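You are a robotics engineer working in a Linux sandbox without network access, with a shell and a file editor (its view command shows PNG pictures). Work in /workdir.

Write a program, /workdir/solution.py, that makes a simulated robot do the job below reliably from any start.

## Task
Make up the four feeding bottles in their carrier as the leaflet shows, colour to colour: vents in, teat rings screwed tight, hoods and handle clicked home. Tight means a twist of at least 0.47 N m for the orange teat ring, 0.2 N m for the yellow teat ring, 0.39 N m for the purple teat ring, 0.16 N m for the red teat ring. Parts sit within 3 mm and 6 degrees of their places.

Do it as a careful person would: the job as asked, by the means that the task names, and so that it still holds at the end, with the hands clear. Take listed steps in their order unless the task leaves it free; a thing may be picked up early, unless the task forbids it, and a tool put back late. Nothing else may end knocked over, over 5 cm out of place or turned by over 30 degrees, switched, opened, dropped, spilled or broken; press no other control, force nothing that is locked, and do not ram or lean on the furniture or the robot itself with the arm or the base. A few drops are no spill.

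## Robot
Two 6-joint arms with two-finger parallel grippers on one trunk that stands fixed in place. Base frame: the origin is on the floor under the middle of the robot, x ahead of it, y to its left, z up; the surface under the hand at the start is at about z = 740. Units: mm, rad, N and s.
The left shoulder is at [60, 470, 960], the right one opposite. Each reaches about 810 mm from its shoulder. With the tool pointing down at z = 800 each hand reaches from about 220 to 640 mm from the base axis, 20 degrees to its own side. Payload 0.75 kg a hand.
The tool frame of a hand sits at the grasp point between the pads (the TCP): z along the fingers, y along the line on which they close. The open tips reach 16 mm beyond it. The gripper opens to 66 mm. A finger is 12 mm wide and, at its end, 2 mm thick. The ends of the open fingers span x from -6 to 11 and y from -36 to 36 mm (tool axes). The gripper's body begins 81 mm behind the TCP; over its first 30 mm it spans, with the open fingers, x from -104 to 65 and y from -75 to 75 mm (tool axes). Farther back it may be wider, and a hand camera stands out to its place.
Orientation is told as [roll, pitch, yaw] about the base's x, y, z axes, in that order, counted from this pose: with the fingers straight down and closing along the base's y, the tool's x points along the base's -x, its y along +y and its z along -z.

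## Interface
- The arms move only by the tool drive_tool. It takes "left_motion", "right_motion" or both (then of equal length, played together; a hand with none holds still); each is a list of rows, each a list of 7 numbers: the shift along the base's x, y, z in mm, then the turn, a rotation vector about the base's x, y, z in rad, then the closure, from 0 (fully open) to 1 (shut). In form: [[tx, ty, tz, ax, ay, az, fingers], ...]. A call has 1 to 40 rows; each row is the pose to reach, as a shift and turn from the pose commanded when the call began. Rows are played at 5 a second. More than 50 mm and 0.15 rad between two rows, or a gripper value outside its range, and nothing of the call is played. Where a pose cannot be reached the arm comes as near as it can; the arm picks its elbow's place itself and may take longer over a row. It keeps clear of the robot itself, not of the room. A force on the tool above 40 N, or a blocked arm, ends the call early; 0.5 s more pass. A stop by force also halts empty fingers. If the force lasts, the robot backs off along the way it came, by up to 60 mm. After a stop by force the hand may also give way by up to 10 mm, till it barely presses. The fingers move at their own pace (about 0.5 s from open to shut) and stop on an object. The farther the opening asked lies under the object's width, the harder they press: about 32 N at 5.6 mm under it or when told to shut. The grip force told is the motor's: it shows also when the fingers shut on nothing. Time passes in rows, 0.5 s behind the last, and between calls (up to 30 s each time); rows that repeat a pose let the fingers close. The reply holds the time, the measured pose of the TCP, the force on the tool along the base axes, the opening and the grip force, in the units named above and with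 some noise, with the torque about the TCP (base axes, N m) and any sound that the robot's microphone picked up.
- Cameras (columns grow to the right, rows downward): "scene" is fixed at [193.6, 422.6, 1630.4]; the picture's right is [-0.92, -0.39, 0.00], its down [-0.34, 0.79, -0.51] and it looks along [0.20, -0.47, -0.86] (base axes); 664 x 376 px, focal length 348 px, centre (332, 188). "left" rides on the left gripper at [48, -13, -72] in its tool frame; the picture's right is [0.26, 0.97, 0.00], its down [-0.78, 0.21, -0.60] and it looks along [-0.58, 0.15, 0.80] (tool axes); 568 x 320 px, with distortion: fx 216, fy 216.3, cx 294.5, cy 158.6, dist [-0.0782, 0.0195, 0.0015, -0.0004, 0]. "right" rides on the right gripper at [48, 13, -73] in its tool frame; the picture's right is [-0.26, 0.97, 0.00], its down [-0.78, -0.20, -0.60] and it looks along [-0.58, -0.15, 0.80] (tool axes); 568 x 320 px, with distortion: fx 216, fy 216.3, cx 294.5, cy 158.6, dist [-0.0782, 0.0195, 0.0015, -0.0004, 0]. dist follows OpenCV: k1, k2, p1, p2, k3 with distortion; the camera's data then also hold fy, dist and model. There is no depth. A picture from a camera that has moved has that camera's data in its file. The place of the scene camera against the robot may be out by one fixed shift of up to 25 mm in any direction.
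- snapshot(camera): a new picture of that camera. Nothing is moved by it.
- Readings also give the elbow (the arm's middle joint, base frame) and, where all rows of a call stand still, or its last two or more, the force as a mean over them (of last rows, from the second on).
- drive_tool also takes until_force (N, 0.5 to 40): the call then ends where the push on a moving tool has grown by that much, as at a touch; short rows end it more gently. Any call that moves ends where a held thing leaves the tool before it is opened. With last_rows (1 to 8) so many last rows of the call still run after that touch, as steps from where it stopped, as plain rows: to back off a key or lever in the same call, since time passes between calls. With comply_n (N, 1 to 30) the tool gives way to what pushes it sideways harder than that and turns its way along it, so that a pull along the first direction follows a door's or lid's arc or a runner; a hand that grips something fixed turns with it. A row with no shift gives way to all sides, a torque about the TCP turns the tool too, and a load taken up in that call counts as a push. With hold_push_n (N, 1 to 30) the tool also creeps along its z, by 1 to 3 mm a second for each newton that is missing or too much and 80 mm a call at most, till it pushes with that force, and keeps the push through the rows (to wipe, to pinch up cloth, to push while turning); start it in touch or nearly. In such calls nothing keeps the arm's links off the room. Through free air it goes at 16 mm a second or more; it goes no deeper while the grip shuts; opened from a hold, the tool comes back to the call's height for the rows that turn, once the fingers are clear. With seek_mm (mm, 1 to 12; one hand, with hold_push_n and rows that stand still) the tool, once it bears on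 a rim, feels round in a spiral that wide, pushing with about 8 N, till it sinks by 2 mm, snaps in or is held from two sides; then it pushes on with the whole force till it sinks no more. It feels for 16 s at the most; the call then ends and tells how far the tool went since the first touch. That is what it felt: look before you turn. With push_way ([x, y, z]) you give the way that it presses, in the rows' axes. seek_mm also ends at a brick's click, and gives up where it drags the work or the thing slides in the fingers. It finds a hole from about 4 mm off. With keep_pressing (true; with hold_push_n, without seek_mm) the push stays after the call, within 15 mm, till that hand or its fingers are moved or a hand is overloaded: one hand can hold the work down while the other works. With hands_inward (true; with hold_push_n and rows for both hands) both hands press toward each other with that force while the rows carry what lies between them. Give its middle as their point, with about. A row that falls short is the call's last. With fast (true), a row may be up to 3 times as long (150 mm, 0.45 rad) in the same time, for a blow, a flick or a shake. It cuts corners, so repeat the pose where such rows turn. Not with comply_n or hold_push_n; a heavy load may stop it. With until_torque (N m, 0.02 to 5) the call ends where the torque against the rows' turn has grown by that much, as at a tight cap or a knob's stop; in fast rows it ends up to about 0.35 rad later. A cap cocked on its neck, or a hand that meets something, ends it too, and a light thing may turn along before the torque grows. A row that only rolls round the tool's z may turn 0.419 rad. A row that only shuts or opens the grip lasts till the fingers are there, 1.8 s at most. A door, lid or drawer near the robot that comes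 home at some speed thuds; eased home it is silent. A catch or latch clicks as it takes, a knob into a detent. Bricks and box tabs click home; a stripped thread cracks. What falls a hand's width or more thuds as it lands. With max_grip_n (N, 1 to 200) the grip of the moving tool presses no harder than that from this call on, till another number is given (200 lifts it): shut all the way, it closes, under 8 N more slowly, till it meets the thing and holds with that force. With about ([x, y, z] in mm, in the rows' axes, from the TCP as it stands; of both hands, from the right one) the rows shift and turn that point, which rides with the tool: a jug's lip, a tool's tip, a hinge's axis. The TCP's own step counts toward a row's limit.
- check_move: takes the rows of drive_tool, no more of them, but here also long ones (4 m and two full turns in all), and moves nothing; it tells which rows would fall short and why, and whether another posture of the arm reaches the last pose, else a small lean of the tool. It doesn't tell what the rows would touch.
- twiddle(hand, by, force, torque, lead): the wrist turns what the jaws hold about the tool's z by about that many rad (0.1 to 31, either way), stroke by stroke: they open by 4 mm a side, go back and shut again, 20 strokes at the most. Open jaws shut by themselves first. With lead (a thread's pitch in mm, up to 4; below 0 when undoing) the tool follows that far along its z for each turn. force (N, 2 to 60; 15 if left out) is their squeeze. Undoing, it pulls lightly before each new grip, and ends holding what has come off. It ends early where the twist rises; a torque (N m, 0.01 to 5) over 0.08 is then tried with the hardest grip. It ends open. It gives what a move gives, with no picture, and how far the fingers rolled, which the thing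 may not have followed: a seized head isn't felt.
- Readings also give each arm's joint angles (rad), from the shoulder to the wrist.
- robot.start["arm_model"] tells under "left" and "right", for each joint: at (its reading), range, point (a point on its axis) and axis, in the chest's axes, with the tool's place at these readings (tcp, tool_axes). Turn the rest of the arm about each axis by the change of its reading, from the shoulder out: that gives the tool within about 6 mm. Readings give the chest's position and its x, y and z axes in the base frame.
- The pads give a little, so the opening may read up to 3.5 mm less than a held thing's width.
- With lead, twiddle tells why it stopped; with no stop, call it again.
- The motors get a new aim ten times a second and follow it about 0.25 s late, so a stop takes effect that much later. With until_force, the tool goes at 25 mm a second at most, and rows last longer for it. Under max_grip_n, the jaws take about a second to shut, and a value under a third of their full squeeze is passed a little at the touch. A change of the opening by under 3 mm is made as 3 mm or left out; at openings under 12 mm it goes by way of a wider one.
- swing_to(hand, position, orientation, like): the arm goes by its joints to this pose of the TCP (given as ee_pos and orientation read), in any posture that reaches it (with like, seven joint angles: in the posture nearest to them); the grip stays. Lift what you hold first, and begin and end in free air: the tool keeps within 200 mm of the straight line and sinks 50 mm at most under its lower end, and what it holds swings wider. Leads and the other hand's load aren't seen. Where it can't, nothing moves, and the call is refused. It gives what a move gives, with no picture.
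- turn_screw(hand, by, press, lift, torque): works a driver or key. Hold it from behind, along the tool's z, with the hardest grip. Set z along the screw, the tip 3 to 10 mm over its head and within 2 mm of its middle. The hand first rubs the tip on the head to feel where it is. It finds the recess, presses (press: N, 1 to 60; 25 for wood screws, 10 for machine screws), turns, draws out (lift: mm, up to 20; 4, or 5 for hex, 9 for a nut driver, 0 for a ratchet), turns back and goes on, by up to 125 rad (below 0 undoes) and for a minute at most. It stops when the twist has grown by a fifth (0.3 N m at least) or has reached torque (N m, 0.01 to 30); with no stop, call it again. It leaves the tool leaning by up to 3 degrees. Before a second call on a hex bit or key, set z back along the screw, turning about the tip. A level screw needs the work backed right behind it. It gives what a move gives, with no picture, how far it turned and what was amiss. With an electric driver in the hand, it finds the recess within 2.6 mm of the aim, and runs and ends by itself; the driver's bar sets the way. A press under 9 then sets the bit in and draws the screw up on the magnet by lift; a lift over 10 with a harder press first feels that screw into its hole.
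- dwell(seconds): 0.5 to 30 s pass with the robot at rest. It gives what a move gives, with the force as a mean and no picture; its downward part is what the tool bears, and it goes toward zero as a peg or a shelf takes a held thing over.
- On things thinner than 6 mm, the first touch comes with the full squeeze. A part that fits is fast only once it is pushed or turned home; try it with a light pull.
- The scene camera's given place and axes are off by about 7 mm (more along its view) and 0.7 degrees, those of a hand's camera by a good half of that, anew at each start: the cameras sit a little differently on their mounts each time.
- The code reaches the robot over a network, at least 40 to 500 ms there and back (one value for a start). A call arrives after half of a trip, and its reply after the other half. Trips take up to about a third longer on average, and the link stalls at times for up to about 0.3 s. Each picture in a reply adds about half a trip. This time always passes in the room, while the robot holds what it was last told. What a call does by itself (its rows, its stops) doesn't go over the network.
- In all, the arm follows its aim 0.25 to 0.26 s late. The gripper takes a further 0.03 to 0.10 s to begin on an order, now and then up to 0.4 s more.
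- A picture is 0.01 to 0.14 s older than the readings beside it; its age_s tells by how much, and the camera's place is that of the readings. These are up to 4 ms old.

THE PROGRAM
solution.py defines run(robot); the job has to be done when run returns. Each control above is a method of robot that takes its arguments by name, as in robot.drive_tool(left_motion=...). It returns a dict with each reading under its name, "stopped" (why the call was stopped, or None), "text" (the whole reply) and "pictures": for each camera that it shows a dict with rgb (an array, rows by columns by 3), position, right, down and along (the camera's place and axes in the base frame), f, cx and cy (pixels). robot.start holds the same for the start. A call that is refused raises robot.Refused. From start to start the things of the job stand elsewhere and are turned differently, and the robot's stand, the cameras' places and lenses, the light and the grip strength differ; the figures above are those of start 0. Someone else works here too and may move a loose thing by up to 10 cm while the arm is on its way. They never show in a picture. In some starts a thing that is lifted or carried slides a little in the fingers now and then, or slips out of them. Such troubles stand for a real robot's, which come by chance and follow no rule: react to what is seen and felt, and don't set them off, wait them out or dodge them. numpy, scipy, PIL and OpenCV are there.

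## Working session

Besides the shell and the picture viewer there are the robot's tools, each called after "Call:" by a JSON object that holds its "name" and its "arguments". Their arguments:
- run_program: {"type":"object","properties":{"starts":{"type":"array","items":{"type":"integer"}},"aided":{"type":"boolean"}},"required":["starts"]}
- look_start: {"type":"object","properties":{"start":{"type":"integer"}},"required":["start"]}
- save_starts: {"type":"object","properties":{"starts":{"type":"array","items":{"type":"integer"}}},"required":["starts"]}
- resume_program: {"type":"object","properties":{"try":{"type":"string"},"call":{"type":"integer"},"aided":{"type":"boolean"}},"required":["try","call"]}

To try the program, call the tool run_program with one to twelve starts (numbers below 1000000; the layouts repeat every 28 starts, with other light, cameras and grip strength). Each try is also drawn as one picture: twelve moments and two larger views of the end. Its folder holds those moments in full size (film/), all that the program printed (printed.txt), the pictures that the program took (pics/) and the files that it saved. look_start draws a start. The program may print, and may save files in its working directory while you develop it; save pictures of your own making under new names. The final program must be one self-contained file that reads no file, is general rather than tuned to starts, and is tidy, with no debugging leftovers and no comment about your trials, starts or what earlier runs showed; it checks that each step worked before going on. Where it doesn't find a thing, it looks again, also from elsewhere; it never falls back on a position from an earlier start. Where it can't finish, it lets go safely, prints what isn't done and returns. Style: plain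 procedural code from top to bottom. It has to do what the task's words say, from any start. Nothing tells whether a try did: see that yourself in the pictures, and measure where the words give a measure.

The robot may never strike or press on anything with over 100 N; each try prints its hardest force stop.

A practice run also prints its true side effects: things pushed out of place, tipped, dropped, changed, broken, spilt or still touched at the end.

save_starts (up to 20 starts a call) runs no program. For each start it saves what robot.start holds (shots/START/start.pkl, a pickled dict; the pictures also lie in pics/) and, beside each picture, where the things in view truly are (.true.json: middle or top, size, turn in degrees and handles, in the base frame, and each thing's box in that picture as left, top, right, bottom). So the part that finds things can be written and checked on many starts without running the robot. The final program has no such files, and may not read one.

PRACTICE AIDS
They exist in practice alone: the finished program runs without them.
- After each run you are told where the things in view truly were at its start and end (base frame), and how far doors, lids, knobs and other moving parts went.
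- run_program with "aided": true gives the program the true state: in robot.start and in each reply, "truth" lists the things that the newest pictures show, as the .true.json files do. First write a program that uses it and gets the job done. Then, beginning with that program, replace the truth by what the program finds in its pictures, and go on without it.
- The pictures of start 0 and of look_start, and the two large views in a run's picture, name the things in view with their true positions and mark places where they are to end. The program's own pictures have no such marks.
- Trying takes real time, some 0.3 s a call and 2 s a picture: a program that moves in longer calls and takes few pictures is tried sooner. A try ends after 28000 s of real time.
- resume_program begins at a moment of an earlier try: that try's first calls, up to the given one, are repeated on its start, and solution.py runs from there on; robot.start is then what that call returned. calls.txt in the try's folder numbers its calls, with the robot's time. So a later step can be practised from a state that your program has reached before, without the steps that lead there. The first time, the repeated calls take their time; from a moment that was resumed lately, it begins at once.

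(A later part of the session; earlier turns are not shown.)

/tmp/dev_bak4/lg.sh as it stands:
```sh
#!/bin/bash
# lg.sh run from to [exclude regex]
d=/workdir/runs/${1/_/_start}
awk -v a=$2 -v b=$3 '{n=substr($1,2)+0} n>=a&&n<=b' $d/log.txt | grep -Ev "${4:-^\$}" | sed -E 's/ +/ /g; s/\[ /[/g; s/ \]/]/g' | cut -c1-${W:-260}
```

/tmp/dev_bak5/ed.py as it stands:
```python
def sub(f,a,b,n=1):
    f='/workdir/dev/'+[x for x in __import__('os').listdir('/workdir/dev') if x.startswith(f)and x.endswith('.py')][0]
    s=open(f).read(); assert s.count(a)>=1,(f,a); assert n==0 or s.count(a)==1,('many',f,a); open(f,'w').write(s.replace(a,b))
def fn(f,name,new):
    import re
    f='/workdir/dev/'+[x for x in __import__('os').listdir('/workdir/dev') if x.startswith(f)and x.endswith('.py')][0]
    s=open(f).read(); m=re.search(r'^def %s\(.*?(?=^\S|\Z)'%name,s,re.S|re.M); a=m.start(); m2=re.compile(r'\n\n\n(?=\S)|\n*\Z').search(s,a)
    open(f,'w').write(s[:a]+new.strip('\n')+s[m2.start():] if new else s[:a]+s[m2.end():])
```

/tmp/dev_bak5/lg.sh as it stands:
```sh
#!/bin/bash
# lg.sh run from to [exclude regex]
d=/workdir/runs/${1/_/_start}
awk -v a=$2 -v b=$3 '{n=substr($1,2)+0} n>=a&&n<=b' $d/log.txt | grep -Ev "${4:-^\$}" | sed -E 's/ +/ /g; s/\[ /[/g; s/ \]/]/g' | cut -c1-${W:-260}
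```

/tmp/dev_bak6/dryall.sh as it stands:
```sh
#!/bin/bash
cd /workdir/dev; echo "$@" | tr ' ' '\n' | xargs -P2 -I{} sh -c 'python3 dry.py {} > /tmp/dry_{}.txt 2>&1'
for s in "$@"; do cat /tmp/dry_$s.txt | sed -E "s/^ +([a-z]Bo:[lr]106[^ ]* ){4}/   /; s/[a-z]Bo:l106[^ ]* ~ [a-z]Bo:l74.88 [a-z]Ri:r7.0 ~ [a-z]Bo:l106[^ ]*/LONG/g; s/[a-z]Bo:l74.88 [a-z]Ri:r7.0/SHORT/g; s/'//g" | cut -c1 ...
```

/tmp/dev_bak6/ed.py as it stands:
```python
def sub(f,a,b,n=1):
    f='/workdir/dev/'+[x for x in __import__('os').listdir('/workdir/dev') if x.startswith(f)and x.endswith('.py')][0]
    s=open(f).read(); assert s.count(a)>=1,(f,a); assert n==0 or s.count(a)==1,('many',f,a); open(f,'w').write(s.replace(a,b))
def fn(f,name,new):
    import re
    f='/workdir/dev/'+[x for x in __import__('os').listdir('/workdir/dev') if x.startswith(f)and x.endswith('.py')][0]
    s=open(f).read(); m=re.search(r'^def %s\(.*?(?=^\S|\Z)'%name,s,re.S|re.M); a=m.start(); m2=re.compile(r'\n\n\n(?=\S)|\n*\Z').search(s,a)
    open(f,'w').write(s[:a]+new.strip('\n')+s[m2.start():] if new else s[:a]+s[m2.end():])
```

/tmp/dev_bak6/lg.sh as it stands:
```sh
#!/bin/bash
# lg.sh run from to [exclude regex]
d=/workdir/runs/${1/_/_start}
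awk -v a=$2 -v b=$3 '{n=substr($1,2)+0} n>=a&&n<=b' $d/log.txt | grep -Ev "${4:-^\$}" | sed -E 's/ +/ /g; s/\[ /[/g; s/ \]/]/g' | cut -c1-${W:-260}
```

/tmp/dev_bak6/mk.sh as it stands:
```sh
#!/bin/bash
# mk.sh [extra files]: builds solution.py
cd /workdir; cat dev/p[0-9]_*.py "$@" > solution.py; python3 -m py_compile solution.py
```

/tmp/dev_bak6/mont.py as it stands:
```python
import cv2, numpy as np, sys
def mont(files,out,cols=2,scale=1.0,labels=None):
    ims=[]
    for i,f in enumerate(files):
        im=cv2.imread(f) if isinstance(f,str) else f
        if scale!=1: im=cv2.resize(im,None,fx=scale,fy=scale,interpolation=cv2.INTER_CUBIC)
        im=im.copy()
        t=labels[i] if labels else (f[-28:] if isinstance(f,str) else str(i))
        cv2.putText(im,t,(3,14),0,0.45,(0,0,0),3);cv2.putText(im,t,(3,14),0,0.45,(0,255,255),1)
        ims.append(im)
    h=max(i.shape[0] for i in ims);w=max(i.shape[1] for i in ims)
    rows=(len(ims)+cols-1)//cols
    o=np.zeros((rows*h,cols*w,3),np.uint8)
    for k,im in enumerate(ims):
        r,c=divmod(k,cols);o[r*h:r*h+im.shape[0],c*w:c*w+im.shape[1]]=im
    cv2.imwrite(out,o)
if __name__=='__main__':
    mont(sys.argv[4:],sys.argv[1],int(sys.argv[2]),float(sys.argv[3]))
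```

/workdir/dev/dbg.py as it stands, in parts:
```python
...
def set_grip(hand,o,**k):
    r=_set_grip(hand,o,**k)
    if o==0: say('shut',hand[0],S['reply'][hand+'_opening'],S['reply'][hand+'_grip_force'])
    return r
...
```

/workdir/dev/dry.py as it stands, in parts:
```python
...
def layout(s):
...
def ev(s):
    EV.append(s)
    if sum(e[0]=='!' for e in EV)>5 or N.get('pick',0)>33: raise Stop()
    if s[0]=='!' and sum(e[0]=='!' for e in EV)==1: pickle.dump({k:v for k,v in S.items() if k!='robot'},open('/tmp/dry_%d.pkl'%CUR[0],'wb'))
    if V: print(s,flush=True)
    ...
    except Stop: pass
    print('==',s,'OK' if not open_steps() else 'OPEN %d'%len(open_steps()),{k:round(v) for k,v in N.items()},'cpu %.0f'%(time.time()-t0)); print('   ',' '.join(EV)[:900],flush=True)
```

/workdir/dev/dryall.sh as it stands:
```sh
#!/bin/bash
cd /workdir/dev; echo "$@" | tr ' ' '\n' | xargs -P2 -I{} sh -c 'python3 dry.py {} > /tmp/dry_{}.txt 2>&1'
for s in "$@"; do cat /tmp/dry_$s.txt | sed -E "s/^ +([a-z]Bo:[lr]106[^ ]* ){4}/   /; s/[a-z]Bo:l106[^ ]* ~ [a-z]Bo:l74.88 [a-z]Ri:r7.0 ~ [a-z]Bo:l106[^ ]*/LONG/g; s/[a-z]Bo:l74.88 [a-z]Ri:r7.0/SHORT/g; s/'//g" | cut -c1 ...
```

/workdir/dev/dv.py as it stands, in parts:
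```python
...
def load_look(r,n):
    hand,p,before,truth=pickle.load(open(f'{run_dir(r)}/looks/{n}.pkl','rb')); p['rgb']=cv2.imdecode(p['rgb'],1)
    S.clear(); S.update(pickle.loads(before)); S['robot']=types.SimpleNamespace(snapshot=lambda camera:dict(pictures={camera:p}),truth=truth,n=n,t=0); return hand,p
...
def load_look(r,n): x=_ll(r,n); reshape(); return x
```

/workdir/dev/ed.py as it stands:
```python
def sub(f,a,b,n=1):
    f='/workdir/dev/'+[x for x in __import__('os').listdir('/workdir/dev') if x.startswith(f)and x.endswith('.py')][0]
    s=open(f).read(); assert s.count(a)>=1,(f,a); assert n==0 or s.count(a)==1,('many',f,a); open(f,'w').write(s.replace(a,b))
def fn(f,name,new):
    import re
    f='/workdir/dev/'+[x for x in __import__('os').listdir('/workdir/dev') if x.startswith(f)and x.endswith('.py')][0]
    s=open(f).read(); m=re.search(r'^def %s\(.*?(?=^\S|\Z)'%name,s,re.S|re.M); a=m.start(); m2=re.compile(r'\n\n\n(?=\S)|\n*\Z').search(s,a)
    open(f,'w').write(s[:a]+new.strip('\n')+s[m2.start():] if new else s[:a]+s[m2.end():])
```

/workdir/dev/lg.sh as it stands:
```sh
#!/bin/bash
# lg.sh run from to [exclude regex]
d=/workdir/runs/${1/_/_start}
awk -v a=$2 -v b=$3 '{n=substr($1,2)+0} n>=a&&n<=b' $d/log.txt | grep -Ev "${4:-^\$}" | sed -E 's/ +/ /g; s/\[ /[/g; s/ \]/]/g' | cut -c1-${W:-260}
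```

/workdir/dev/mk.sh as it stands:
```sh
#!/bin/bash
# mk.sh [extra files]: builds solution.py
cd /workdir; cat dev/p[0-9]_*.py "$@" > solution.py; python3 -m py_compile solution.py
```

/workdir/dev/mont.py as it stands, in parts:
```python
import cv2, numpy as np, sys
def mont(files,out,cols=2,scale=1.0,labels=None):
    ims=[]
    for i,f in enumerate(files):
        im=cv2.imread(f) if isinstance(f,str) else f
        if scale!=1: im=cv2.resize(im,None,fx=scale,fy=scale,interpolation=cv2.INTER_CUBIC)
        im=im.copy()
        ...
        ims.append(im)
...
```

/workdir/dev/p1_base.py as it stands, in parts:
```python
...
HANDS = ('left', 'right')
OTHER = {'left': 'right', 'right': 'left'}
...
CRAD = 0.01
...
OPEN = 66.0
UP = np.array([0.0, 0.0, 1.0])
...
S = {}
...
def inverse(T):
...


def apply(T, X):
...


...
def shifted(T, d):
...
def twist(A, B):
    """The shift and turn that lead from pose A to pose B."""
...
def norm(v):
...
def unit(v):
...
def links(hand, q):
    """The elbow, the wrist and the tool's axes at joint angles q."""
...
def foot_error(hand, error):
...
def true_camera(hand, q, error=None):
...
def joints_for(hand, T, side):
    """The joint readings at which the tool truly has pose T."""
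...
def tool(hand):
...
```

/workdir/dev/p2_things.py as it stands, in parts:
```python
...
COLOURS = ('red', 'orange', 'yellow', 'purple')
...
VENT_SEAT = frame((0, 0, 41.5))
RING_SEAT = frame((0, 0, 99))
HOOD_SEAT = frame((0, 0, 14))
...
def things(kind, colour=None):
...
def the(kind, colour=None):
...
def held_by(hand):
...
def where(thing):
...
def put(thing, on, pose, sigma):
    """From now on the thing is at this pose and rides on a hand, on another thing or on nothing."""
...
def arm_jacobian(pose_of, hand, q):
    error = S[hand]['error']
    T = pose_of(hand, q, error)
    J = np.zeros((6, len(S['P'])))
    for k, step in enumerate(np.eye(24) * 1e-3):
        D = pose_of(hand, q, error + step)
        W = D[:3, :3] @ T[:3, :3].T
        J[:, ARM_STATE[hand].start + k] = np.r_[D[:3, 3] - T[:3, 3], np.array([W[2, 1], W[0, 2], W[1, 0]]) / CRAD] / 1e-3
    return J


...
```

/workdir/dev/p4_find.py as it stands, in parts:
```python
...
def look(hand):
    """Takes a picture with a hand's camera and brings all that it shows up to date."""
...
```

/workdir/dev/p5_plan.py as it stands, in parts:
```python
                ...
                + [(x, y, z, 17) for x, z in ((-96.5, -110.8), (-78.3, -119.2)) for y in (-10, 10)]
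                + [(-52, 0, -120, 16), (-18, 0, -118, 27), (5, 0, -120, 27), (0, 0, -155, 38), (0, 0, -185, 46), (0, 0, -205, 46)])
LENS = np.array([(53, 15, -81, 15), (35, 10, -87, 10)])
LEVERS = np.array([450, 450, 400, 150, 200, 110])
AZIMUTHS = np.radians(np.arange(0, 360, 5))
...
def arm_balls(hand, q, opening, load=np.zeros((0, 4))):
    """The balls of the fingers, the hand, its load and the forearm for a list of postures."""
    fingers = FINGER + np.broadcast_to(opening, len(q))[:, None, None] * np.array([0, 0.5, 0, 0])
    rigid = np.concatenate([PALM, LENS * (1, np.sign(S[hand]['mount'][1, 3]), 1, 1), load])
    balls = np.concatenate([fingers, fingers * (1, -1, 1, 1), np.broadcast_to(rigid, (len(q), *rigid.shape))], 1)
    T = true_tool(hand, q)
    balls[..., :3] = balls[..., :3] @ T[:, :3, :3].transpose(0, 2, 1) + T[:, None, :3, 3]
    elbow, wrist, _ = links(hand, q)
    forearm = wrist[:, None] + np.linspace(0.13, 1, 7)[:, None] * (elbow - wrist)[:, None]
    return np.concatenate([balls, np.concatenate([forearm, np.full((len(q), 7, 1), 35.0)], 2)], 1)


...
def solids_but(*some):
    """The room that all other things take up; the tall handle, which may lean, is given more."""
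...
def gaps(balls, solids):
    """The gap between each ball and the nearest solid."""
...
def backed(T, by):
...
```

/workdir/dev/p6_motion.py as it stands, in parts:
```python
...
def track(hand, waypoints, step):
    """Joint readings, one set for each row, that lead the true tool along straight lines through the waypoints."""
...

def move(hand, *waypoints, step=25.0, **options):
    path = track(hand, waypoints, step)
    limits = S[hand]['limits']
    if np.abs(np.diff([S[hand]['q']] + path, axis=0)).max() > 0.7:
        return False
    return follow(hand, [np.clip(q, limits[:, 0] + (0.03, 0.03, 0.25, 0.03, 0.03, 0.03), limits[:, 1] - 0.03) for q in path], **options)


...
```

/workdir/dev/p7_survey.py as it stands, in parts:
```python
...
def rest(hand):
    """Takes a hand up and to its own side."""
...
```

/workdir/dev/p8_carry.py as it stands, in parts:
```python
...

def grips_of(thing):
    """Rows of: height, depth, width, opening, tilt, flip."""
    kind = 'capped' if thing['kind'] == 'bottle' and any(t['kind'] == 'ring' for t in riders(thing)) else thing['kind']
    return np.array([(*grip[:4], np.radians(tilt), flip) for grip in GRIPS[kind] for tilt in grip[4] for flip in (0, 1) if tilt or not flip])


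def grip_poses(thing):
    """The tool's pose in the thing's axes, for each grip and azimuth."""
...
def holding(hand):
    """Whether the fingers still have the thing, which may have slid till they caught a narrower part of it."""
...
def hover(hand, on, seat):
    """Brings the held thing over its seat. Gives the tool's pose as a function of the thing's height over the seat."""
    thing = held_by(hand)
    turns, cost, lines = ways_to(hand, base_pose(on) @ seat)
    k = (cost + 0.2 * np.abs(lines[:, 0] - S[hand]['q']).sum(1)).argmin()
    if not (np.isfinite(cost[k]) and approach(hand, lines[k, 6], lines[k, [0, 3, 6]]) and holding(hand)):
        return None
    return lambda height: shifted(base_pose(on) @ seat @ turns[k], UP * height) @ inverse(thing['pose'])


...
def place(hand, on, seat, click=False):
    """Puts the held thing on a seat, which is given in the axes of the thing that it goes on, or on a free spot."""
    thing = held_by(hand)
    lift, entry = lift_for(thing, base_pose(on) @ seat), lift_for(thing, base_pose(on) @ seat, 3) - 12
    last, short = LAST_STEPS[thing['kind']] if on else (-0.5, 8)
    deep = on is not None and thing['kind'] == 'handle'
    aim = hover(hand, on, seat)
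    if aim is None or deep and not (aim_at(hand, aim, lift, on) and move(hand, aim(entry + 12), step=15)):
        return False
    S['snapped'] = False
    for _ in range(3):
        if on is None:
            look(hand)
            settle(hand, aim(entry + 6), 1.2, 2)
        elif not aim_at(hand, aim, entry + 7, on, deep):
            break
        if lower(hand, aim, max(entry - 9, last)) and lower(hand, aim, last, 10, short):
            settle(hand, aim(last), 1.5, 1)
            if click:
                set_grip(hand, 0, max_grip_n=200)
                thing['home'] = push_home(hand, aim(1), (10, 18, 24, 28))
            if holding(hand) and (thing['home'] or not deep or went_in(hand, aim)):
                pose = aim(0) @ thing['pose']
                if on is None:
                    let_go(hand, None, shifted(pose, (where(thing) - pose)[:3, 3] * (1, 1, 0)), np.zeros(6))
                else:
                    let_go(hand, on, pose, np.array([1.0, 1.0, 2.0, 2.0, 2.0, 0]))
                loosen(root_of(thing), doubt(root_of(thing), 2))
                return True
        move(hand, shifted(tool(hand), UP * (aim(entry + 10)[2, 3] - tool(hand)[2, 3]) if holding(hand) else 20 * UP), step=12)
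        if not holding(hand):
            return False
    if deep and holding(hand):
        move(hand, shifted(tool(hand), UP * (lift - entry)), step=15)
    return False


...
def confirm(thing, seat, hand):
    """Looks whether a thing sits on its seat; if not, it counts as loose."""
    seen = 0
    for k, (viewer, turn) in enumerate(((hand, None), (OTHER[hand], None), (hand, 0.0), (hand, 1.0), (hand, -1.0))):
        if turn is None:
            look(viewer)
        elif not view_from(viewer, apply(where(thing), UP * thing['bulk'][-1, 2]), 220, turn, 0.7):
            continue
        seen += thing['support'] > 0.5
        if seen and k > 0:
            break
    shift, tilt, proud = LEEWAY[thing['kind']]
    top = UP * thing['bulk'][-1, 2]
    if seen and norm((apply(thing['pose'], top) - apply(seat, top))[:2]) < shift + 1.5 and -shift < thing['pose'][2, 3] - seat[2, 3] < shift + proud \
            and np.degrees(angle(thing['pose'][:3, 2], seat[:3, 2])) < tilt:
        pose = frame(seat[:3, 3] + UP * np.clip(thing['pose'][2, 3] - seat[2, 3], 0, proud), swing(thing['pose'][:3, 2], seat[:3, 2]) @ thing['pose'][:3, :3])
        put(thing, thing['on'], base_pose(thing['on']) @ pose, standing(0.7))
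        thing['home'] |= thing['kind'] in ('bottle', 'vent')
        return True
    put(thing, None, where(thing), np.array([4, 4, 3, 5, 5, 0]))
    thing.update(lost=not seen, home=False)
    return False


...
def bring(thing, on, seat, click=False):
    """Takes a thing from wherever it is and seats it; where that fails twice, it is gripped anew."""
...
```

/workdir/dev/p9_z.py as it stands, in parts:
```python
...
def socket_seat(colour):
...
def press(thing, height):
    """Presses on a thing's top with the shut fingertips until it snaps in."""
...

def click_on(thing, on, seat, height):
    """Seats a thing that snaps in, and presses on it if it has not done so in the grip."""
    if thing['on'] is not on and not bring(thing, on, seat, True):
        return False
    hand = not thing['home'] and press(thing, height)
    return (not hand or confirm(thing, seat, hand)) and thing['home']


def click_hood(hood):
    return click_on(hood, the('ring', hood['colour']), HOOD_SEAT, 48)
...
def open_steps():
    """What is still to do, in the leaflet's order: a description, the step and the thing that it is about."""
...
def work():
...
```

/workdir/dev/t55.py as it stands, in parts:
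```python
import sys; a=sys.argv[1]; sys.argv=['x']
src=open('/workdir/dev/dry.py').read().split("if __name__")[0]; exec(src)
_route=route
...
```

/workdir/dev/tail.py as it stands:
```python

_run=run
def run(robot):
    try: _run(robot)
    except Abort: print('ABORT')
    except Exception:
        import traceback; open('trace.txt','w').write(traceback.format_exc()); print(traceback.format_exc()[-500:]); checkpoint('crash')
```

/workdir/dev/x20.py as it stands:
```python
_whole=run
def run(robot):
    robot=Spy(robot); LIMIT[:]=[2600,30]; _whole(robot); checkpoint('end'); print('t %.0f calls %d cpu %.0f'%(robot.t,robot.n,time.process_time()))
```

```bash
cd /workdir/dev; W=170 ./lg.sh 029_0 895 1000 'settle|viewpoint' | head -70
```

```text
[895 1380] confirm handle [0. 0. 8.] right
[896 1380] look r 0.2s ok10 Ha0
[897 1380] look l 0.3s ok9 pR4(-3,-1,0|0) Ha0
[899 1386] look r 0.2s ok7 pR2(-2,-1,0|0) Ha0 pB0(-2,-1,0|0)
[901 1391] look r 0.3s ok10 Ha0 pB1(-2,-1,0|0)
[903 1396] look r 0.2s ok7 pR4(-2,-1,0|0) Ha0 pB4(-2,-1,0|0)
[903 1396] seen at [0. 0. -0.] [0. 0.]
[903 1396] confirm FAILED
[903 1396] search fn [513.4 -44.3 747.2]
[903 1396] put_down left
[903 1396] put_down right
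[905 1399] look r 0.7s ok11 pR3(-2,-1,0|0) Ha!0 pB0(-2,-1,0|0)
[907 1404] look r 0.8s ok11 rH0 pR3(-2,-1,0|0) pB3(-2,-1,0|0)
[909 1407] look r 0.2s ok6 pR3(-2,-1,1|0) pB4
[911 1413] look r 0.7s ok9 pR4(-2,-1,1|0) pB3(-2,-1,0|0)
[913 1419] look r 0.3s ok7 oR2 pR2(-2,-1,1|0) Ha3 oB0
[913 1419] grip h158 tilt 55 flip 0
[913 1419] pick right handle 21 0
[915 1422] look r 0.5s ok2 pB3
[916 1424] pick FAILED
[918 1425] look r 0.2s ok5 oR4 pH0 pR2(-2,-1,1|0) oB2
[920 1427] look r 0.3s ok4 oR4 pH1 pR2(-2,-1,1|0) pB4 oB1
[920 1427] grip h158 tilt 55 flip 1
[920 1427] pick right handle 22 71
[922 1435] !! swing
[924 1438] look r 1.0s ok6 Ha!0 C0
[925 1440] pick FAILED
[925 1440] search fn [496.9 20.1 762.5]
[925 1440] put_down left
[925 1440] put_down right
[925 1440] rest right
[927 1443] !! swing
[930 1451] look l 0.3s ok11 rH4 pR1(-2,-1,1|0)
[932 1456] look r 0.3s ok7 pH2 pR2(-2,-1,1|0)
[934 1457] look r 0.3s ok7 pH2 pR2(-2,-1,1|0)
[934 1457] grip h158 tilt 55 flip 1
[934 1457] pick right handle 22 0
[936 1465] !! swing
[938 1468] look r 0.3s ok7 Ha4
[942 1472] look r 0.2s ok9 Ha4
[943 1474] pick FAILED
[945 1479] !! swing
[947 1484] look r 0.3s ok6 pH2 pR2(-2,-1,1|0)
[950 1494] look r 0.3s ok10 
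[950 1494] grip h158 tilt 55 flip 1
[950 1494] pick right handle 22 0
[952 1502] !! swing
[954 1505] look r 0.5s ok9 Ha!0
[955 1506] pick FAILED
[955 1506] search fn [497.1 13.7 786.1]
[955 1506] put_down left
[955 1506] put_down right
[955 1506] rest right
[957 1510] !! swing
[960 1514] look l 0.4s ok11 rH4 pH0 pR1(-2,-1,1|0)
[962 1519] look r 0.4s ok8 pH3 pR2(-2,-1,1|0)
[964 1529] look r 0.3s ok10 
[966 1532] look r 0.4s ok10 rH0 pB2
[966 1532] grip h158 tilt 55 flip 0
[966 1532] pick right handle 21 0
[968 1542] look r 0.1s ok3 
[972 1546] look r 0.1s ok3 
[976 1552] shut r 12.6 31.4
[978 1553] look r 0.2s ok2 pR4(-2,-1,1|0) pB4
[978 1553] place right carrier [0. 0. 8.] True
[978 1553] rest left
[979 1560] route FAILED right [1. 0.6 1.3 -1. 0.9 1.5]
[979 1560] travel FAILED right [1. 0.6 1.3 -1. 0.9 1.5]
[979 1560] rest left
[983 1573] look r 0.2s ok3 oR0(16,-27,0|-15) oH0(17,-30,0|-14) oB0(6,-11,-3|-15) V0(11,-16,-2|-15)
```

```bash
cd /workdir/dev; cat > /tmp/e3.py <<'E'
from ed import *
sub('p8','''        move(hand, shifted(tool(hand), UP * (aim(entry + 10)[2, 3] - tool(hand)[2, 3]) if holding(hand) else 20 * UP), step=12)
''','''        move(hand, shifted(tool(hand), UP * (aim(entry + 10) - tool(hand))[2, 3]), step=12)
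''')
sub('p8','''            if click:
                set_grip(hand, 0, max_grip_n=200)''','''            if click and holding(hand):
                set_grip(hand, 0, max_grip_n=200)''')
sub('p8','''turns[k], UP * height) @ inverse(thing['pose'])
''','''turns[k], UP * height) @ inverse(thing['pose']) if held_by(hand) else tool(hand)
''')
sub('p8','''move(hand, aim(entry + 12), step=15)):''','''move(hand, aim(entry + 12), step=15) and holding(hand)):''')
sub('p6','''def move(hand, *waypoints, step=25.0, **options):
    path = track(hand, waypoints, step)
    limits = S[hand]['limits']
    if np.abs(np.diff([S[hand]['q']] + path, axis=0)).max() > 0.7:
''','''def move(hand, *waypoints, step=25.0, **options):
    """Moves the tool on short straight lines."""
    path = track(hand, waypoints, step)
    limits = S[hand]['limits']
    if np.abs(np.diff([S[hand]['q']] + path, axis=0)).max() > 0.7 or norm(twist(tool(hand), waypoints[-1])[:3]) > 240:
''')
E
PYTHONPATH=/workdir/dev python3 /tmp/e3.py
cat > dryh.py <<'E'
__name__='x'
exec(open('/workdir/dev/dry.py').read())
_w=watch
def watch(hand,point,lines,turn=None):
    _w(hand,point,lines,turn); C=true_camera(hand,S[hand]['q']); d=point-C[:3,3]; ev('w%d/%d/%d'%(np.degrees(np.arccos(abs(unit(d*(1,1,0))@tool(OTHER[hand])[:3,1]))),np.degrees(np.arcsin(-unit(d)[2])),norm(d)))
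for s in [int(a) for a in sys.argv[1:]]:
    N.clear(); EV.clear(); t0=time.time(); layout(s); CUR[0]=s; c=the('carrier'); z=np.zeros(6)
    for col,v in zip(COLOURS,things('vent')):
        b,r,h=(the(k,col) for k in('bottle','ring','hood'))
        put(b,c,where(c)@socket_seat(col),z); put(v,b,where(b)@VENT_SEAT,z); put(r,b,where(b)@RING_SEAT,z); put(h,r,where(r)@HOOD_SEAT,z)
    for t in S['things']: t['home']=t['kind']!='handle'
    try: [rest(h) for h in HANDS]; work(); [rest(h) for h in HANDS]
    except Stop: pass
    print('==',s,'OK' if not open_steps() else 'OPEN',where(c)[:2,3].round(),'cpu %.0f'%(time.time()-t0),' '.join(EV)[:200],flush=True)
E
(python3 dryh.py $(seq 0 13) > /tmp/h1.txt 2>&1 &  python3 dryh.py $(seq 14 27) > /tmp/h2.txt 2>&1; wait); cat /tmp/h1.txt /tmp/h2.txt
```

```text
== 0 OK [510. -38.] cpu 2 Ha:r187/70f w57/33/369 w87/33/369 w12/33/369
== 1 OK [499. -36.] cpu 2 Ha:r187/60f w54/33/369 w84/33/369 w20/36/369
== 2 OK [344. 133.] cpu 3 Ha:r187/50f w46/33/369 w76/33/369 w12/36/369
== 3 OK [412.  12.] cpu 2 Ha:r187/70f w42/33/369 w42/33/369 w12/33/369
== 4 OK [506. -37.] cpu 2 Ha:r187/60f w36/33/369 w51/33/369 w10/36/369
== 5 OK [528.  64.] cpu 2 Ha:r187/90 w40/33/369 w70/33/369 w6/36/369
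== 6 OK [472.   4.] cpu 2 Ha:r187/70 w63/33/369 w86/33/369 w29/36/369
== 7 OK [467.  45.] cpu 2 Ha:r187/70f w42/33/369 w82/36/369 w12/33/369
== 8 OK [436.  49.] cpu 2 Ha:r187/50f w48/33/369 w78/33/369 w14/36/369
== 9 OK [499. -39.] cpu 2 Ha:r187/50 w18/33/369 w52/36/369 w11/33/369
== 10 OK [443. 131.] cpu 10 Ha:r187/70f w27/33/369 w57/33/369 w6/36/369 Ha:l187/30 w38/33/369 w68/33/369 w2/36/369
== 11 OK [445. -52.] cpu 2 Ha:r187/40f w55/33/369 w85/33/369 w21/36/369
== 12 OK [492. -45.] cpu 2 Ha:r187/50f w34/33/369 w49/33/369 w4/33/369
== 13 OK [480. -20.] cpu 2 Ha:r187/60f w38/33/369 w53/33/369 w12/36/369
== 14 OK [480. 118.] cpu 9 Ha:r187/80f w26/33/369 w56/33/369 w7/36/369 Ha:l187/50f w37/33/369 w52/33/369 w7/33/369
== 15 OK [369.  29.] cpu 3 Ha:r187/70f w39/33/369 w39/33/369 w9/33/369
== 16 OK [440. -38.] cpu 2 Ha:r187/60f w71/33/369 w78/33/369 w37/36/369
== 17 OK [545.  37.] cpu 5 Ha:r187/70f w31/33/369 w46/33/369 w9/36/369 Ha:l158/55f w54/33/369 w54/33/369 w13/36/369
== 18 OK [503. -26.] cpu 2 Ha:r187/60f w48/33/369 w78/33/369 w0/36/369
== 19 OK [445.  48.] cpu 2 Ha:r187/50 w20/33/369 w61/36/369 w9/33/369
== 20 OK [476. -19.] cpu 2 Ha:r187/50f w45/33/369 w75/33/369 w11/36/369
== 21 OK [366.  47.] cpu 2 Ha:r187/50f w59/33/369 w89/33/369 w25/36/369
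== 22 OK [537. 122.] cpu 6 Ha:r187/90 w19/33/369 w34/43/369 w10/33/369 Ha:l187/80f w53/33/369 w83/33/369 w19/36/369
== 23 OK [477. -50.] cpu 2 Ha:r187/60f w45/33/369 w45/33/369 w15/33/369
== 24 OK [357. 116.] cpu 15 Ha:r187/50 w14/33/369 w44/33/369 w19/36/369 Ha:l187/10 w10/33/369 w55/33/369 w15/36/369
== 25 OK [428. -18.] cpu 2 Ha:r187/50f w62/33/369 w87/33/369 w28/36/369
== 26 OK [417.   9.] cpu 2 Ha:r187/50f w55/33/369 w85/33/369 w21/36/369
== 27 OK [545.  19.] cpu 1 Ha:r187/80 w35/33/369 w65/33/369 w1/36/369
```

```bash
cd /workdir/dev; export W=150; echo S0; ./lg.sh 029_0 294 312 'viewpoint'; echo S1; ./lg.sh 029_1 490 506 'viewpoint'; echo S10; ./lg.sh 029_10 992 1012 viewpoint; echo S11; ./lg.sh 029_11 470 497 'viewpoint|twist'
```

```text
S0
[294 424] look l 0.2s ok4 V0
[297 427] look l 0.2s ok4 V0
[299 431] shut l 48.4 32.2
[301 432] look l 0.5s ok2 pB*0(-1,1,1|0) V0 V0
[301 432] grip h7 tilt 0 flip 0
[301 432] pick right purple ring 0 10
[303 436] look r 0.4s ok8 pB*0(-1,0,0|0)
[304 438] pick FAILED
[304 438] grip h7 tilt 0 flip 0
[304 438] pick right purple ring 0 7
[306 440] look r 0.3s ok10 pB*0(-1,1,0|0)
[309 444] settle [0.2 -1.1 0.5] -> [-4.2 -1.3 -2.4 -0.4 1. 0.1] 2
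[310 444] look r 0.2s ok7 pB*0(0,1,0|0)
S1
[490 775] settle [1.5 3.3 -0.9] -> [-0.9 -1.1 0.1 -0.3 -0.3 -0.5] 2
[491 775] look l 0.2s ok2 oB7(-2,2,0|0) V0
[494 780] settle [-0.4 0.9 -1.] -> [-1.5 -0.5 0.6 -0.3 0.1 -0.] 2
[495 781] shut l 49.3 32.8
[497 783] look l 0.2s ok2 oB*8(0,1,-1|1) V0
[497 783] grip h7 tilt 0 flip 0
[497 783] pick right orange ring 0 9
[499 788] look r 0.3s ok8 oB*0(0,0,0|1)
[500 790] pick FAILED
[500 790] grip h7 tilt 0 flip 0
[500 790] pick right orange ring 0 36
[502 795] look r 0.2s ok4 oB*0(0,0,0|1)
[505 799] settle [0.9 1.4 -1.2] -> [-1.6 1.2 1. -0.7 -0.1 1.6] 2
[506 799] look r 0.2s ok4 oB*0(1,1,0|1)
S10
[992 1550] look l 0.3s ok10 pR8(-2,0,1|1) pB5(-2,1,1|0)
[993 1550] look r 0.4s ok10 pH7(-2,0,1|1)
[996 1555] settle [-0.6 0.6 1.3] -> [-0.9 0.7 -1.3 0.6 0.5 0.2] 3
[997 1555] look l 0.2s ok9 pH8(-2,0,1|1) pR8(-2,1,1|1) pB6(-2,1,1|0)
[998 1555] look r 0.3s ok10 pH8(-2,0,1|1)
[1000 1559] lower 19 [1.5 -2. 8.5] [0.5 -1.1 10.1] False
[1002 1560] look l 0.4s ok9 pH8(-2,0,1|1) pR8(-2,1,1|1) pB6(-2,1,1|0)
[1003 1560] look r 0.2s ok10 pH8(-2,0,1|1)
[1006 1565] settle [-1.8 0.9 0.2] -> [0.4 -0.2 -2. -0. 0.5 0.2] 3
[1007 1567] lower 19 [1.3 -0.1 8.] [2.4 -3. 12.6] False
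[1008 1568] place FAILED
[1008 1568] place left carrier [0. 0. 8.] True
[1010 1570] look l 0.4s ok9 pB6(-2,1,0|0)
[1011 1570] look r 0.4s ok10 
S11
[471 697] look r 0.2s ok5 rB*0(-1,1,1|1)
[475 703] shut r 47.2 32.3
[477 705] look r 0.2s ok4 rR*9(0,1,0|-1) rB*0(0,1,1|1)
[478 711] start_thread red bottle red ring
[478 711] land_ring red bottle red ring
[480 718] look r 0.2s ok9 rR*8(-1,0,0|0) rB*0(-4,2,0|-3) V9(-1,1,0|-3)
[481 718] look l 0.3s ok6 rR*8(-1,0,0|0) rB*5(-2,1,-2|-2) V0
[483 720] look l 0.2s ok6 rR*7(-1,0,1|0) rB*8(-2,1,-2|-2) V0
[484 720] look r 0.5s ok12 rR*9(0,0,1|0) rB*8(-1,0,0|-1)
[489 731] turn [-0.7 0. 106.5] -> [-0.3 0.5 105.4] q5 -0.95 True
[490 734] turn [-0.3 0.5 105.4] -> [0.1 0.2 103.6] q5 0.92 True
[491 738] turn [0.1 0.2 103.6] -> [-0.3 -0.2 102.6] q5 2.79 True
[491 738] release_ring red bottle red ring [381.3 -186.6 843.8] [-0.1 0.3 18.]
[494 741] look r 0.2s ok5 rB*8(0,0,0|0)
[495 741] look l 0.2s ok6 rB*8(0,0,0|0)
[495 741] ASTRAY red bottle [76.2 0.1 12.4] [-56.6 -0.2 -6.6]
[495 741] ASTRAY red bottle [76.2 0.1 12.4] [-56.6 -0.2 -6.6]
[495 741] ASTRAY red bottle [76.2 0.1 12.4] [-56.6 -0.2 -6.6]
[495 741] ASTRAY red bottle [76.2 0.1 12.4] [-56.6 -0.2 -6.6]
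[496 744] rest right
[497 748] hold_out red bottle red ring
[497 748] ASTRAY red bottle [76.2 0.1 12.4] [-56.6 -0.2 -6.6]
[497 748] put_down left
```

```bash
cd /workdir/dev; export W=150; echo S17; ./lg.sh 029_17 470 500 'viewpoint'; ./lg.sh 029_17 796 826 'viewpoint'; echo S2; W=260 ./lg.sh 029_2 500 510 'viewpoint'; echo S12; W=300 ./lg.sh 029_12 374 382
```

```text
S17
[470 590] look r 0.4s ok9 oR*9(-2,-1,1|0) oB*8(-1,1,0|0)
[473 598] turn [0.5 0. 107.] -> [0.5 -0.5 106.] q5 -0.94 True
[473 598] twist 0.08 q5 -0.94 left 0.02 [-0.3 0.2 123.9] 47.4
[474 601] turn [0.5 -0.5 106.] -> [-0.5 0. 104.6] q5 0.92 True
[474 601] twist 0.08 q5 0.92 left -0.04 [-0. 0.5 122.6] 47.4
[475 605] turn [-0.5 0. 104.6] -> [0.1 -0. 103.2] q5 2.79 True
[475 605] twist 0.12 q5 2.79 left -0.01 [0.2 -0.7 121.2] 47.4
[475 605] release_ring orange bottle orange ring [477.2 -156.1 797.2] [1. 0.3 17.9]
[478 607] look r 0.3s ok5 oB*7(0,-1,0|1)
[479 607] look l 0.2s ok2 oB*6(0,0,1|1)
[479 607] run_down orange bottle orange ring
[481 611] look r 0.3s ok7 oB*6(0,0,0|1)
[482 612] settle [0.6 -0.3 -1.9] -> [-1. -0.9 -0.1 -0.2 -0.6 -0.9] 1
[483 615] shut r 47.3 6.2
[484 621] !! drive stopped in row 27 (right hand): the torque grew by the amount asked; the commanded pose is now the measured one
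[484 621] turn [-0.1 0.9 102.6] -> [-0.3 -0.8 100.1] q5 0.68 False
[484 621] tighten orange bottle orange ring [0. 0. 16.]
[486 623] twist 0.66 q5 0.79 left -0.54 [-1.2 -0.3 116.] 46.6
[487 624] twist 0.73 q5 0.81 left -0.60 [-1.2 -0.3 116.1] 46.6
[488 625] twist 0.79 q5 0.83 left -0.65 [-1.4 -0.2 115.7] 46.6
[488 625] taken 0.63 orange ring
[488 625] release_ring orange bottle orange ring [475.9 -158.5 794.4] [0. 0. 16.]
[491 628] look r 0.3s ok7 rH4 oB*7(0,0,2|1)
[492 628] look l 0.2s ok2 oB*6(0,1,1|1)
[493 630] rest right
[494 632] put_down right
[494 632] seat_bottle orange bottle
[494 632] place left carrier [-45. 45. 6.] False
[494 632] place FAILED
[494 632] place left carrier [-45. 45. 6.] False
[494 632] place FAILED
[494 632] put_down left
[495 632] look l 0.2s ok2 oB*6(0,1,1|1)
[495 632] place left None [434.7 -52.6 740.]
[497 636] look l 0.3s ok6 oB*6(1,-1,0|-2)
[499 639] settle [-1. 5.4 -0.4] -> [-1. 0.4 3.8 -0.5 -0.8 -0.2] 2
[500 640] lower 4 [0.3 -1.6 -2.3] [-2.6 3.7 2.6] True
[796 1042] look r 0.2s ok9 rR8(-2,0,2|1) oR8(-2,1,1|0) yH*5(1,1,-1|1) pH8(-3,1,1|0) pR8(-3,1,2|0) pB7(-2,1,1|0)
[797 1042] look l 0.3s ok11 rR8(-2,0,2|1) oR8(-1,1,2|0) yH*6(0,1,0|1) pB7(-2,1,1|0)
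[800 1046] settle [-5.4 -1.8 -7.4] -> [0.2 2.6 0.9 -0.2 -0.2 1.] 3
[801 1046] look r 0.3s ok8 rH0 rR8(-2,0,2|1) yH*6(1,0,-1|1) pH7(-3,1,1|0) pR8(-2,1,2|0) C0 pB8(-2,1,1|0)
[802 1046] look l 0.3s ok10 rR8(-2,0,2|1) yH*3(1,0,-1|1) pH5(-3,1,1|0)
[804 1048] look l 1.1s ok12 rR8(-2,0,2|1) yH*2(0,0,-1|1) pH8(-3,1,1|0) pR7(-2,2,2|0) pB6(-2,2,1|0)
[806 1052] look l 0.3s ok9 rH0 rR7(-2,0,2|1) yH*0(1,0,0|1) pB7(-2,1,1|0)
[810 1057] lower 34 [0.4 -1.5 2.4] [0.6 1. 1.9] True
[811 1059] lower 4 [-2.9 -0.3 2.9] [1. 0.7 1.8] True
[812 1060] settle [2.9 0.3 -2.9] -> [2.5 -0.1 -2. -0.1 0.5 -0.1] 1
[813 1060] shut r 46.1 31.8
[814 1062] lean -10 [-2. -0.6 3.2] [2.1 3.2 10.] True
[815 1064] lean -18 [-3.7 -3. -1.7] [0.3 4. 16.1] True
[816 1065] lean -24 [-4.6 -3. -1.7] [-1.4 -1.7 22.9] True
[817 1067] lean -28 [-5.3 -3.1 -2.] [0.9 0.5 27.] True
[820 1071] confirm yellow hood [0. 0. 14.] right
[821 1071] look r 0.3s ok12 rR7(-2,0,2|1) yH7(5,2,0|-13) pH7(-3,1,0|0) pR7(-2,1,2|0) pB7(-2,1,1|0)
[822 1071] look l 0.2s ok10 yH1(5,2,0|-13) pH6(-3,1,1|0) pB0(-2,1,1|0)
[822 1071] seen at [-2.4 -2.5 1.1] [-0.2 -2.]
[822 1071] confirm FAILED
[822 1071] grip h14 tilt 20 flip 0
[822 1071] pick left yellow hood 3 54
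[822 1071] rest right
[825 1078] look l 0.2s ok9 yH9(0,1,0|-6) pB7(-2,1,1|0)
S2
[500 687] lower 4 [0.6 0.6 0.4] [1. -0.2 1.7] True
[501 688] lower -0 [-1. 0.2 1.] [-0.4 0.2 11.1] True
[501 688] settle [1. -0.2 -1.] -> [1. -0.2 -1. 0.1 -0.2 -0.2] 0
[504 692] look l 0.1s ok2 
[504 692] grip h74 tilt 88 flip 0
[504 692] pick left red bottle 0 19
[506 699] look l 0.1s ok1 V0
[507 700] !! drive the left forearm leant on something, up to 5 N
[508 701] pick FAILED
[508 701] grip h74 tilt 88 flip 0
[508 701] pick left red bottle 0 20
[510 703] look l 0.3s ok2 
S12
[375 543] look r 0.3s ok9 C4 rB*8(0,0,1|0)
[375 543] place right carrier [45. -45. 6.] False
[378 550] !! REFUSED swing_to it found no way there; nothing moved
[380 553] !! swing
[382 554] look r 0.2s ok5 rB*9(-1,-1,0|0)
```

```bash
cd /workdir/dev; cat > t62.py <<'E'
exec(open('/workdir/dev/dv.py').read())
for n in (506,510):
    hand,p=load_look('029_2',n); v=look(hand); b=the('bottle','red')
    for az in (19,20):
        G=grip_poses(b)[0,az]
        for back in (60,22,0):
            q=joints_for('left',backed(where(b)@G,back),S['left']['q'][4]); balls=arm_balls('left',q[None],OPEN)[0]; X=balls[:,:3]
            g=gaps(balls,solids_but(b)); plate=np.maximum(X[:,0]-205,X[:,2]-818)-balls[:,3]; tab=X[:,2]-744-balls[:,3]
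            print(n,az,back,q,'gap',g.min().round(1),g.argmin(),X[g.argmin()],'plate',plate.min().round(1),X[plate.argmin()],'table',tab.min().round(1),'forearm gaps',g[-7:])
print([(t['name'],where(t)[:3,3].round()) for t in S['things'] if t['on'] is None])
print(links('left',q)[:2])
E
python3 t62.py; ls ../runs/029_start2/ | head -20; grep -n -E '^ *50[4-9]' ../runs/029_start2/calls.txt | cut -c1-200
```

```text
506 19 60 [ 0.57  1.05  1.38 -0.89  2.01  2.58] gap 2.6 49 [466.54 197.98 830.98] plate 134.3 [374.29 266.25 958.71] table 14.5 forearm gaps [ 8.67 16.71 30.   30.   30.   30.   30.  ]
506 19 22 [ 0.51  1.    1.52 -0.91  1.93  2.63] gap 14.3 50 [453.58 358.1  772.07] plate 133.8 [373.75 292.34 966.15] table 13.1 forearm gaps [30. 30. 30. 30. 30. 30. 30.]
506 19 0 [ 0.48  0.98  1.59 -0.94  1.89  2.65] gap 16.9 50 [449.76 379.75 771.27] plate 133.5 [373.49 307.79 969.58] table 12.3 forearm gaps [30. 30. 30. 30. 30. 30. 30.]
506 20 60 [ 0.54  1.09  1.29 -0.86  2.07  2.55] gap 5.2 50 [472.29 324.73 773.47] plate 130.7 [362.79 287.56 983.7 ] table 14.5 forearm gaps [27.69 27.8  30.   30.   30.   30.   30.  ]
506 20 22 [ 0.49  1.03  1.44 -0.87  1.99  2.61] gap 8.3 50 [462.47 361.41 772.08] plate 142.4 [361.95 310.01 995.41] table 13.1 forearm gaps [30. 30. 30. 30. 30. 30. 30.]
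506 20 0 [ 0.45  1.    1.52 -0.89  1.94  2.64] gap 11.6 50 [456.78 382.65 771.27] plate 144.3 [384.26 312.37 965.51] table 12.3 forearm gaps [30. 30. 30. 30. 30. 30. 30.]
510 19 60 [ 0.57  1.05  1.39 -0.88  2.01  2.58] gap 2.6 49 [466.48 198.15 831.89] plate 134.1 [374.12 266.44 959.68] table 15.0 forearm gaps [ 8.7  17.25 30.   30.   30.   30.   30.  ]
510 19 22 [ 0.51  1.    1.52 -0.91  1.93  2.63] gap 14.6 50 [453.51 358.07 772.43] plate 133.6 [373.58 292.52 966.99] table 13.4 forearm gaps [30. 30. 30. 30. 30. 30. 30.]
510 19 0 [ 0.48  0.97  1.59 -0.94  1.88  2.65] gap 17.2 50 [449.69 379.72 771.55] plate 133.3 [373.32 307.97 970.35] table 12.5 forearm gaps [30. 30. 30. 30. 30. 30. 30.]
510 20 60 [ 0.54  1.08  1.29 -0.86  2.07  2.55] gap 5.7 50 [472.23 324.71 773.94] plate 131.6 [362.63 287.74 984.64] table 14.9 forearm gaps [27.7  28.18 30.   30.   30.   30.   30.  ]
510 20 22 [ 0.49  1.03  1.44 -0.87  1.98  2.61] gap 8.6 50 [462.4  361.38 772.42] plate 143.2 [361.77 310.18 996.23] table 13.4 forearm gaps [30. 30. 30. 30. 30. 30. 30.]
510 20 0 [ 0.45  1.    1.52 -0.89  1.94  2.64] gap 11.8 50 [456.71 382.62 771.54] plate 144.1 [384.1  312.53 966.27] table 12.5 forearm gaps [30. 30. 30. 30. 30. 30. 30.]
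[('red ring', array([ 297., -166.,  744.])), ('orange hood', array([ 376., -239.,  744.])), ('yellow hood', array([ 381., -173.,  744.])), ('purple ring', array([308., -34., 744.])), ('red hood', array([391., -41., 744.])), ('purple hood', array([ 386., -107.,  744.])), ('handle', array([ 445., -144.,  744.])), ('carrier', array([347., 135., 740.])), ('red bottle', array([420., 461., 744.])), ('left tray', array([371., 392., 744.])), ('right tray', array([ 363., -139.,  744.]))]
(array([ 315.77,  345.7 , 1072.36]), array([472.86, 269.45, 828.47]))
calls.txt
ck_104_seat_bottle.pkl
ck_130_fit_vent.pkl
ck_160_fit_vent.pkl
ck_196_fit_vent.pkl
ck_229_fit_vent.pkl
ck_24_seat_bottle.pkl
ck_286_screw_ring.pkl
ck_363_seat_bottle.pkl
ck_401_screw_ring.pkl
ck_461_seat_bottle.pkl
ck_480_screw_ring.pkl
ck_51_seat_bottle.pkl
ck_568_seat_bottle.pkl
ck_613_screw_ring.pkl
ck_675_seat_bottle.pkl
ck_695_click_hood.pkl
ck_733_click_hood.pkl
ck_75_seat_bottle.pkl
ck_768_click_hood.pkl
504:504 691.9 s snapshot
505:505 698.6 s drive_tool
506:506 698.7 s snapshot
507:507 700.2 s drive_tool
508:508 701.4 s drive_tool
509:509 703.0 s drive_tool
```

```bash
cd /workdir/dev; cat > /tmp/e4.py <<'E'
from ed import *
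sub('p5','''    elbow, wrist, _ = links(hand, q)
    forearm = wrist[:, None] + np.linspace(0.13, 1, 7)[:, None] * (elbow - wrist)[:, None]
    return np.concatenate([balls, np.concatenate([forearm, np.full((len(q), 7, 1), 35.0)], 2)], 1)
''','''    error = S[hand]['error']
    elbow, wrist = (apply(foot_error(hand, error), X)[:, None] for X in links(hand, q + error[:6] * CRAD)[:2])
    forearm = wrist + FOREARM[:, :1] * (elbow - wrist)
    return np.concatenate([balls, np.concatenate([forearm, np.tile(FOREARM[:, 1:], (len(q), 1, 1))], 2)], 1)
''')
sub('p5','''LEVERS =''','''# Balls along the forearm: the share of the way from the wrist to the elbow, and the radius.
FOREARM = np.array([(0, 50), (0.13, 46), (0.27, 42), (0.42, 37), (0.56, 35), (0.71, 35), (0.85, 35), (1, 35)])
LEVERS =''')
sub('p5',''', (0, 0, -185, 46), (0, 0, -205, 46)])''',''', (0, 0, -185, 46)])''')
fn('p9_z','click_on','''def click_on(thing, on, seat, height):
    """Seats a thing that snaps in and presses on it if it has not done so in the grip. If that fails too, it counts as loose."""
    if thing['on'] is not on and not bring(thing, on, seat, True):
        return False
    hand = not thing['home'] and press(thing, height)
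    if hand and confirm(thing, seat, hand) and not thing['home']:
        put(thing, None, where(thing), UNSEATED)
    return thing['home']
''')
sub('p8','''    put(thing, None, where(thing), np.array([4, 4, 3, 5, 5, 0]))
''','''    put(thing, None, where(thing), UNSEATED)
''')
sub('p8','''

def grips_of(thing):''','''
UNSEATED = np.array([4, 4, 3, 5, 5, 0])


def grips_of(thing):''')
E
PYTHONPATH=/workdir/dev python3 /tmp/e4.py; python3 -c "
exec(open('/workdir/dev/dv.py').read())
load_look('029_2',506); print(S['left']['tool'],S['left']['fore'])"; time ./dryall.sh 2 24 21 15 22 17 10 14 | cut -c1-330
```

```text
199.74771588180926 299.95364641890916
== 2 OK {pick: 25, call: 399, t: 1096, look: 199, swing: 16} cpu 64
   Ve:l73/0 Ve:l73/80 Ve:l73/70 Ve:l73/80 LONG SHORT LONG SHORT oHo:r14/50<6> pHo:l14/30f yHo:r14/30f rHo:r14/20f Ha:r187/50f
== 24 OK {pick: 26, call: 411, t: 1129, look: 211, swing: 12} cpu 77
   Ve:l73/0 Ve:l73/80f Ve:l73/70 Ve:l73/80 LONG SHORT LONG SHORT pHo:l14/40f rHo:r14/40f oHo:r14/30f yHo:r14/20f Ha:r187/50 Ha:l187/10
== 21 OK {pick: 25, call: 385, t: 1019, look: 199, swing: 10} cpu 60
   Ve:l73/20 Ve:l73/0 Ve:l73/90 Ve:l28/80f ~ Ve:l73/70 LONG oBo:l106/0 ~ SHORT HO SHORT SHORT rHo:r14/40f yHo:r14/20f pHo:r14/20f oHo:r14/0 Ha:r187/50f
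== 15 OK {pick: 23, call: 364, t: 969, look: 189, swing: 10} cpu 54
   Ve:l73/20 Ve:l73/60 Ve:l73/100 Ve:l73/90<8> rBo:l106/20 ~ rBo:l74/88<6> rRi:r7/0 HO pBo:l106/0 ~ pBo:l74/88<6> pRi:r7/0 HO SHORT SHORT yHo:r14/30 oHo:r14/20 rHo:r14/10 pHo:r14/0 Ha:r187/70f
== 22 OK {pick: 28, call: 432, t: 1136, look: 218, swing: 14} cpu 85
   Ve:l73/40f Ve:l73/20 Ve:l73/80 Ve:l73/100 LONG SHORT rBo:l106/10 ~ SHORT SHORT oHo:r14/0 ~ oHo:l14/20 pHo:r14/10f ~ pHo:l14/0 yHo:r14/10f ~ yHo:l14/30 rHo:r14/50 Ha:r187/90 Ha:l187/80f
== 17 OK {pick: 26, call: 405, t: 1061, look: 208, swing: 6} cpu 55
   Ve:l73/60 Ve:l73/40f Ve:l73/30 Ve:l73/80 pBo:r106/50 ~ SHORT ~ pBo:r106/50f oBo:l106/30 ~ SHORT SHORT SHORT rHo:r14/0 ~ rHo:l14/30 pHo:r14/50 yHo:r14/50 oHo:r14/30 Ha:r187/70f Ha:l158/55f
== 10 OK {pick: 27, call: 424, t: 1123, look: 216, swing: 16} cpu 76
   Ve:l73/10 Ve:l73/80f Ve:l73/70 Ve:l73/80 LONG SHORT yBo:r106/30 ~ SHORT ~ yBo:r106/30 SHORT pHo:r14/0 ~ pHo:l14/30 rHo:r14/50 oHo:r14/50 yHo:r14/30f Ha:r187/80 Ha:l187/50f
== 14 OK {pick: 26, call: 411, t: 1102, look: 208, swing: 18} cpu 94
   Ve:l73/20 Ve:l73/10 Ve:l73/70 Ve:l73/70 LONG SHORT LONG SHORT pHo:l14/40f rHo:r14/50 oHo:r14/50 yHo:r14/40f Ha:r187/80 Ha:l187/60f
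real	5m4.632s
user	9m9.522s
sys	0m13.875s
```

```bash
cd /workdir; cp -r dev /tmp/dev_bak8; dev/mk.sh dev/dbg.py dev/x20.py dev/tail.py
```

```text
(no output)
```

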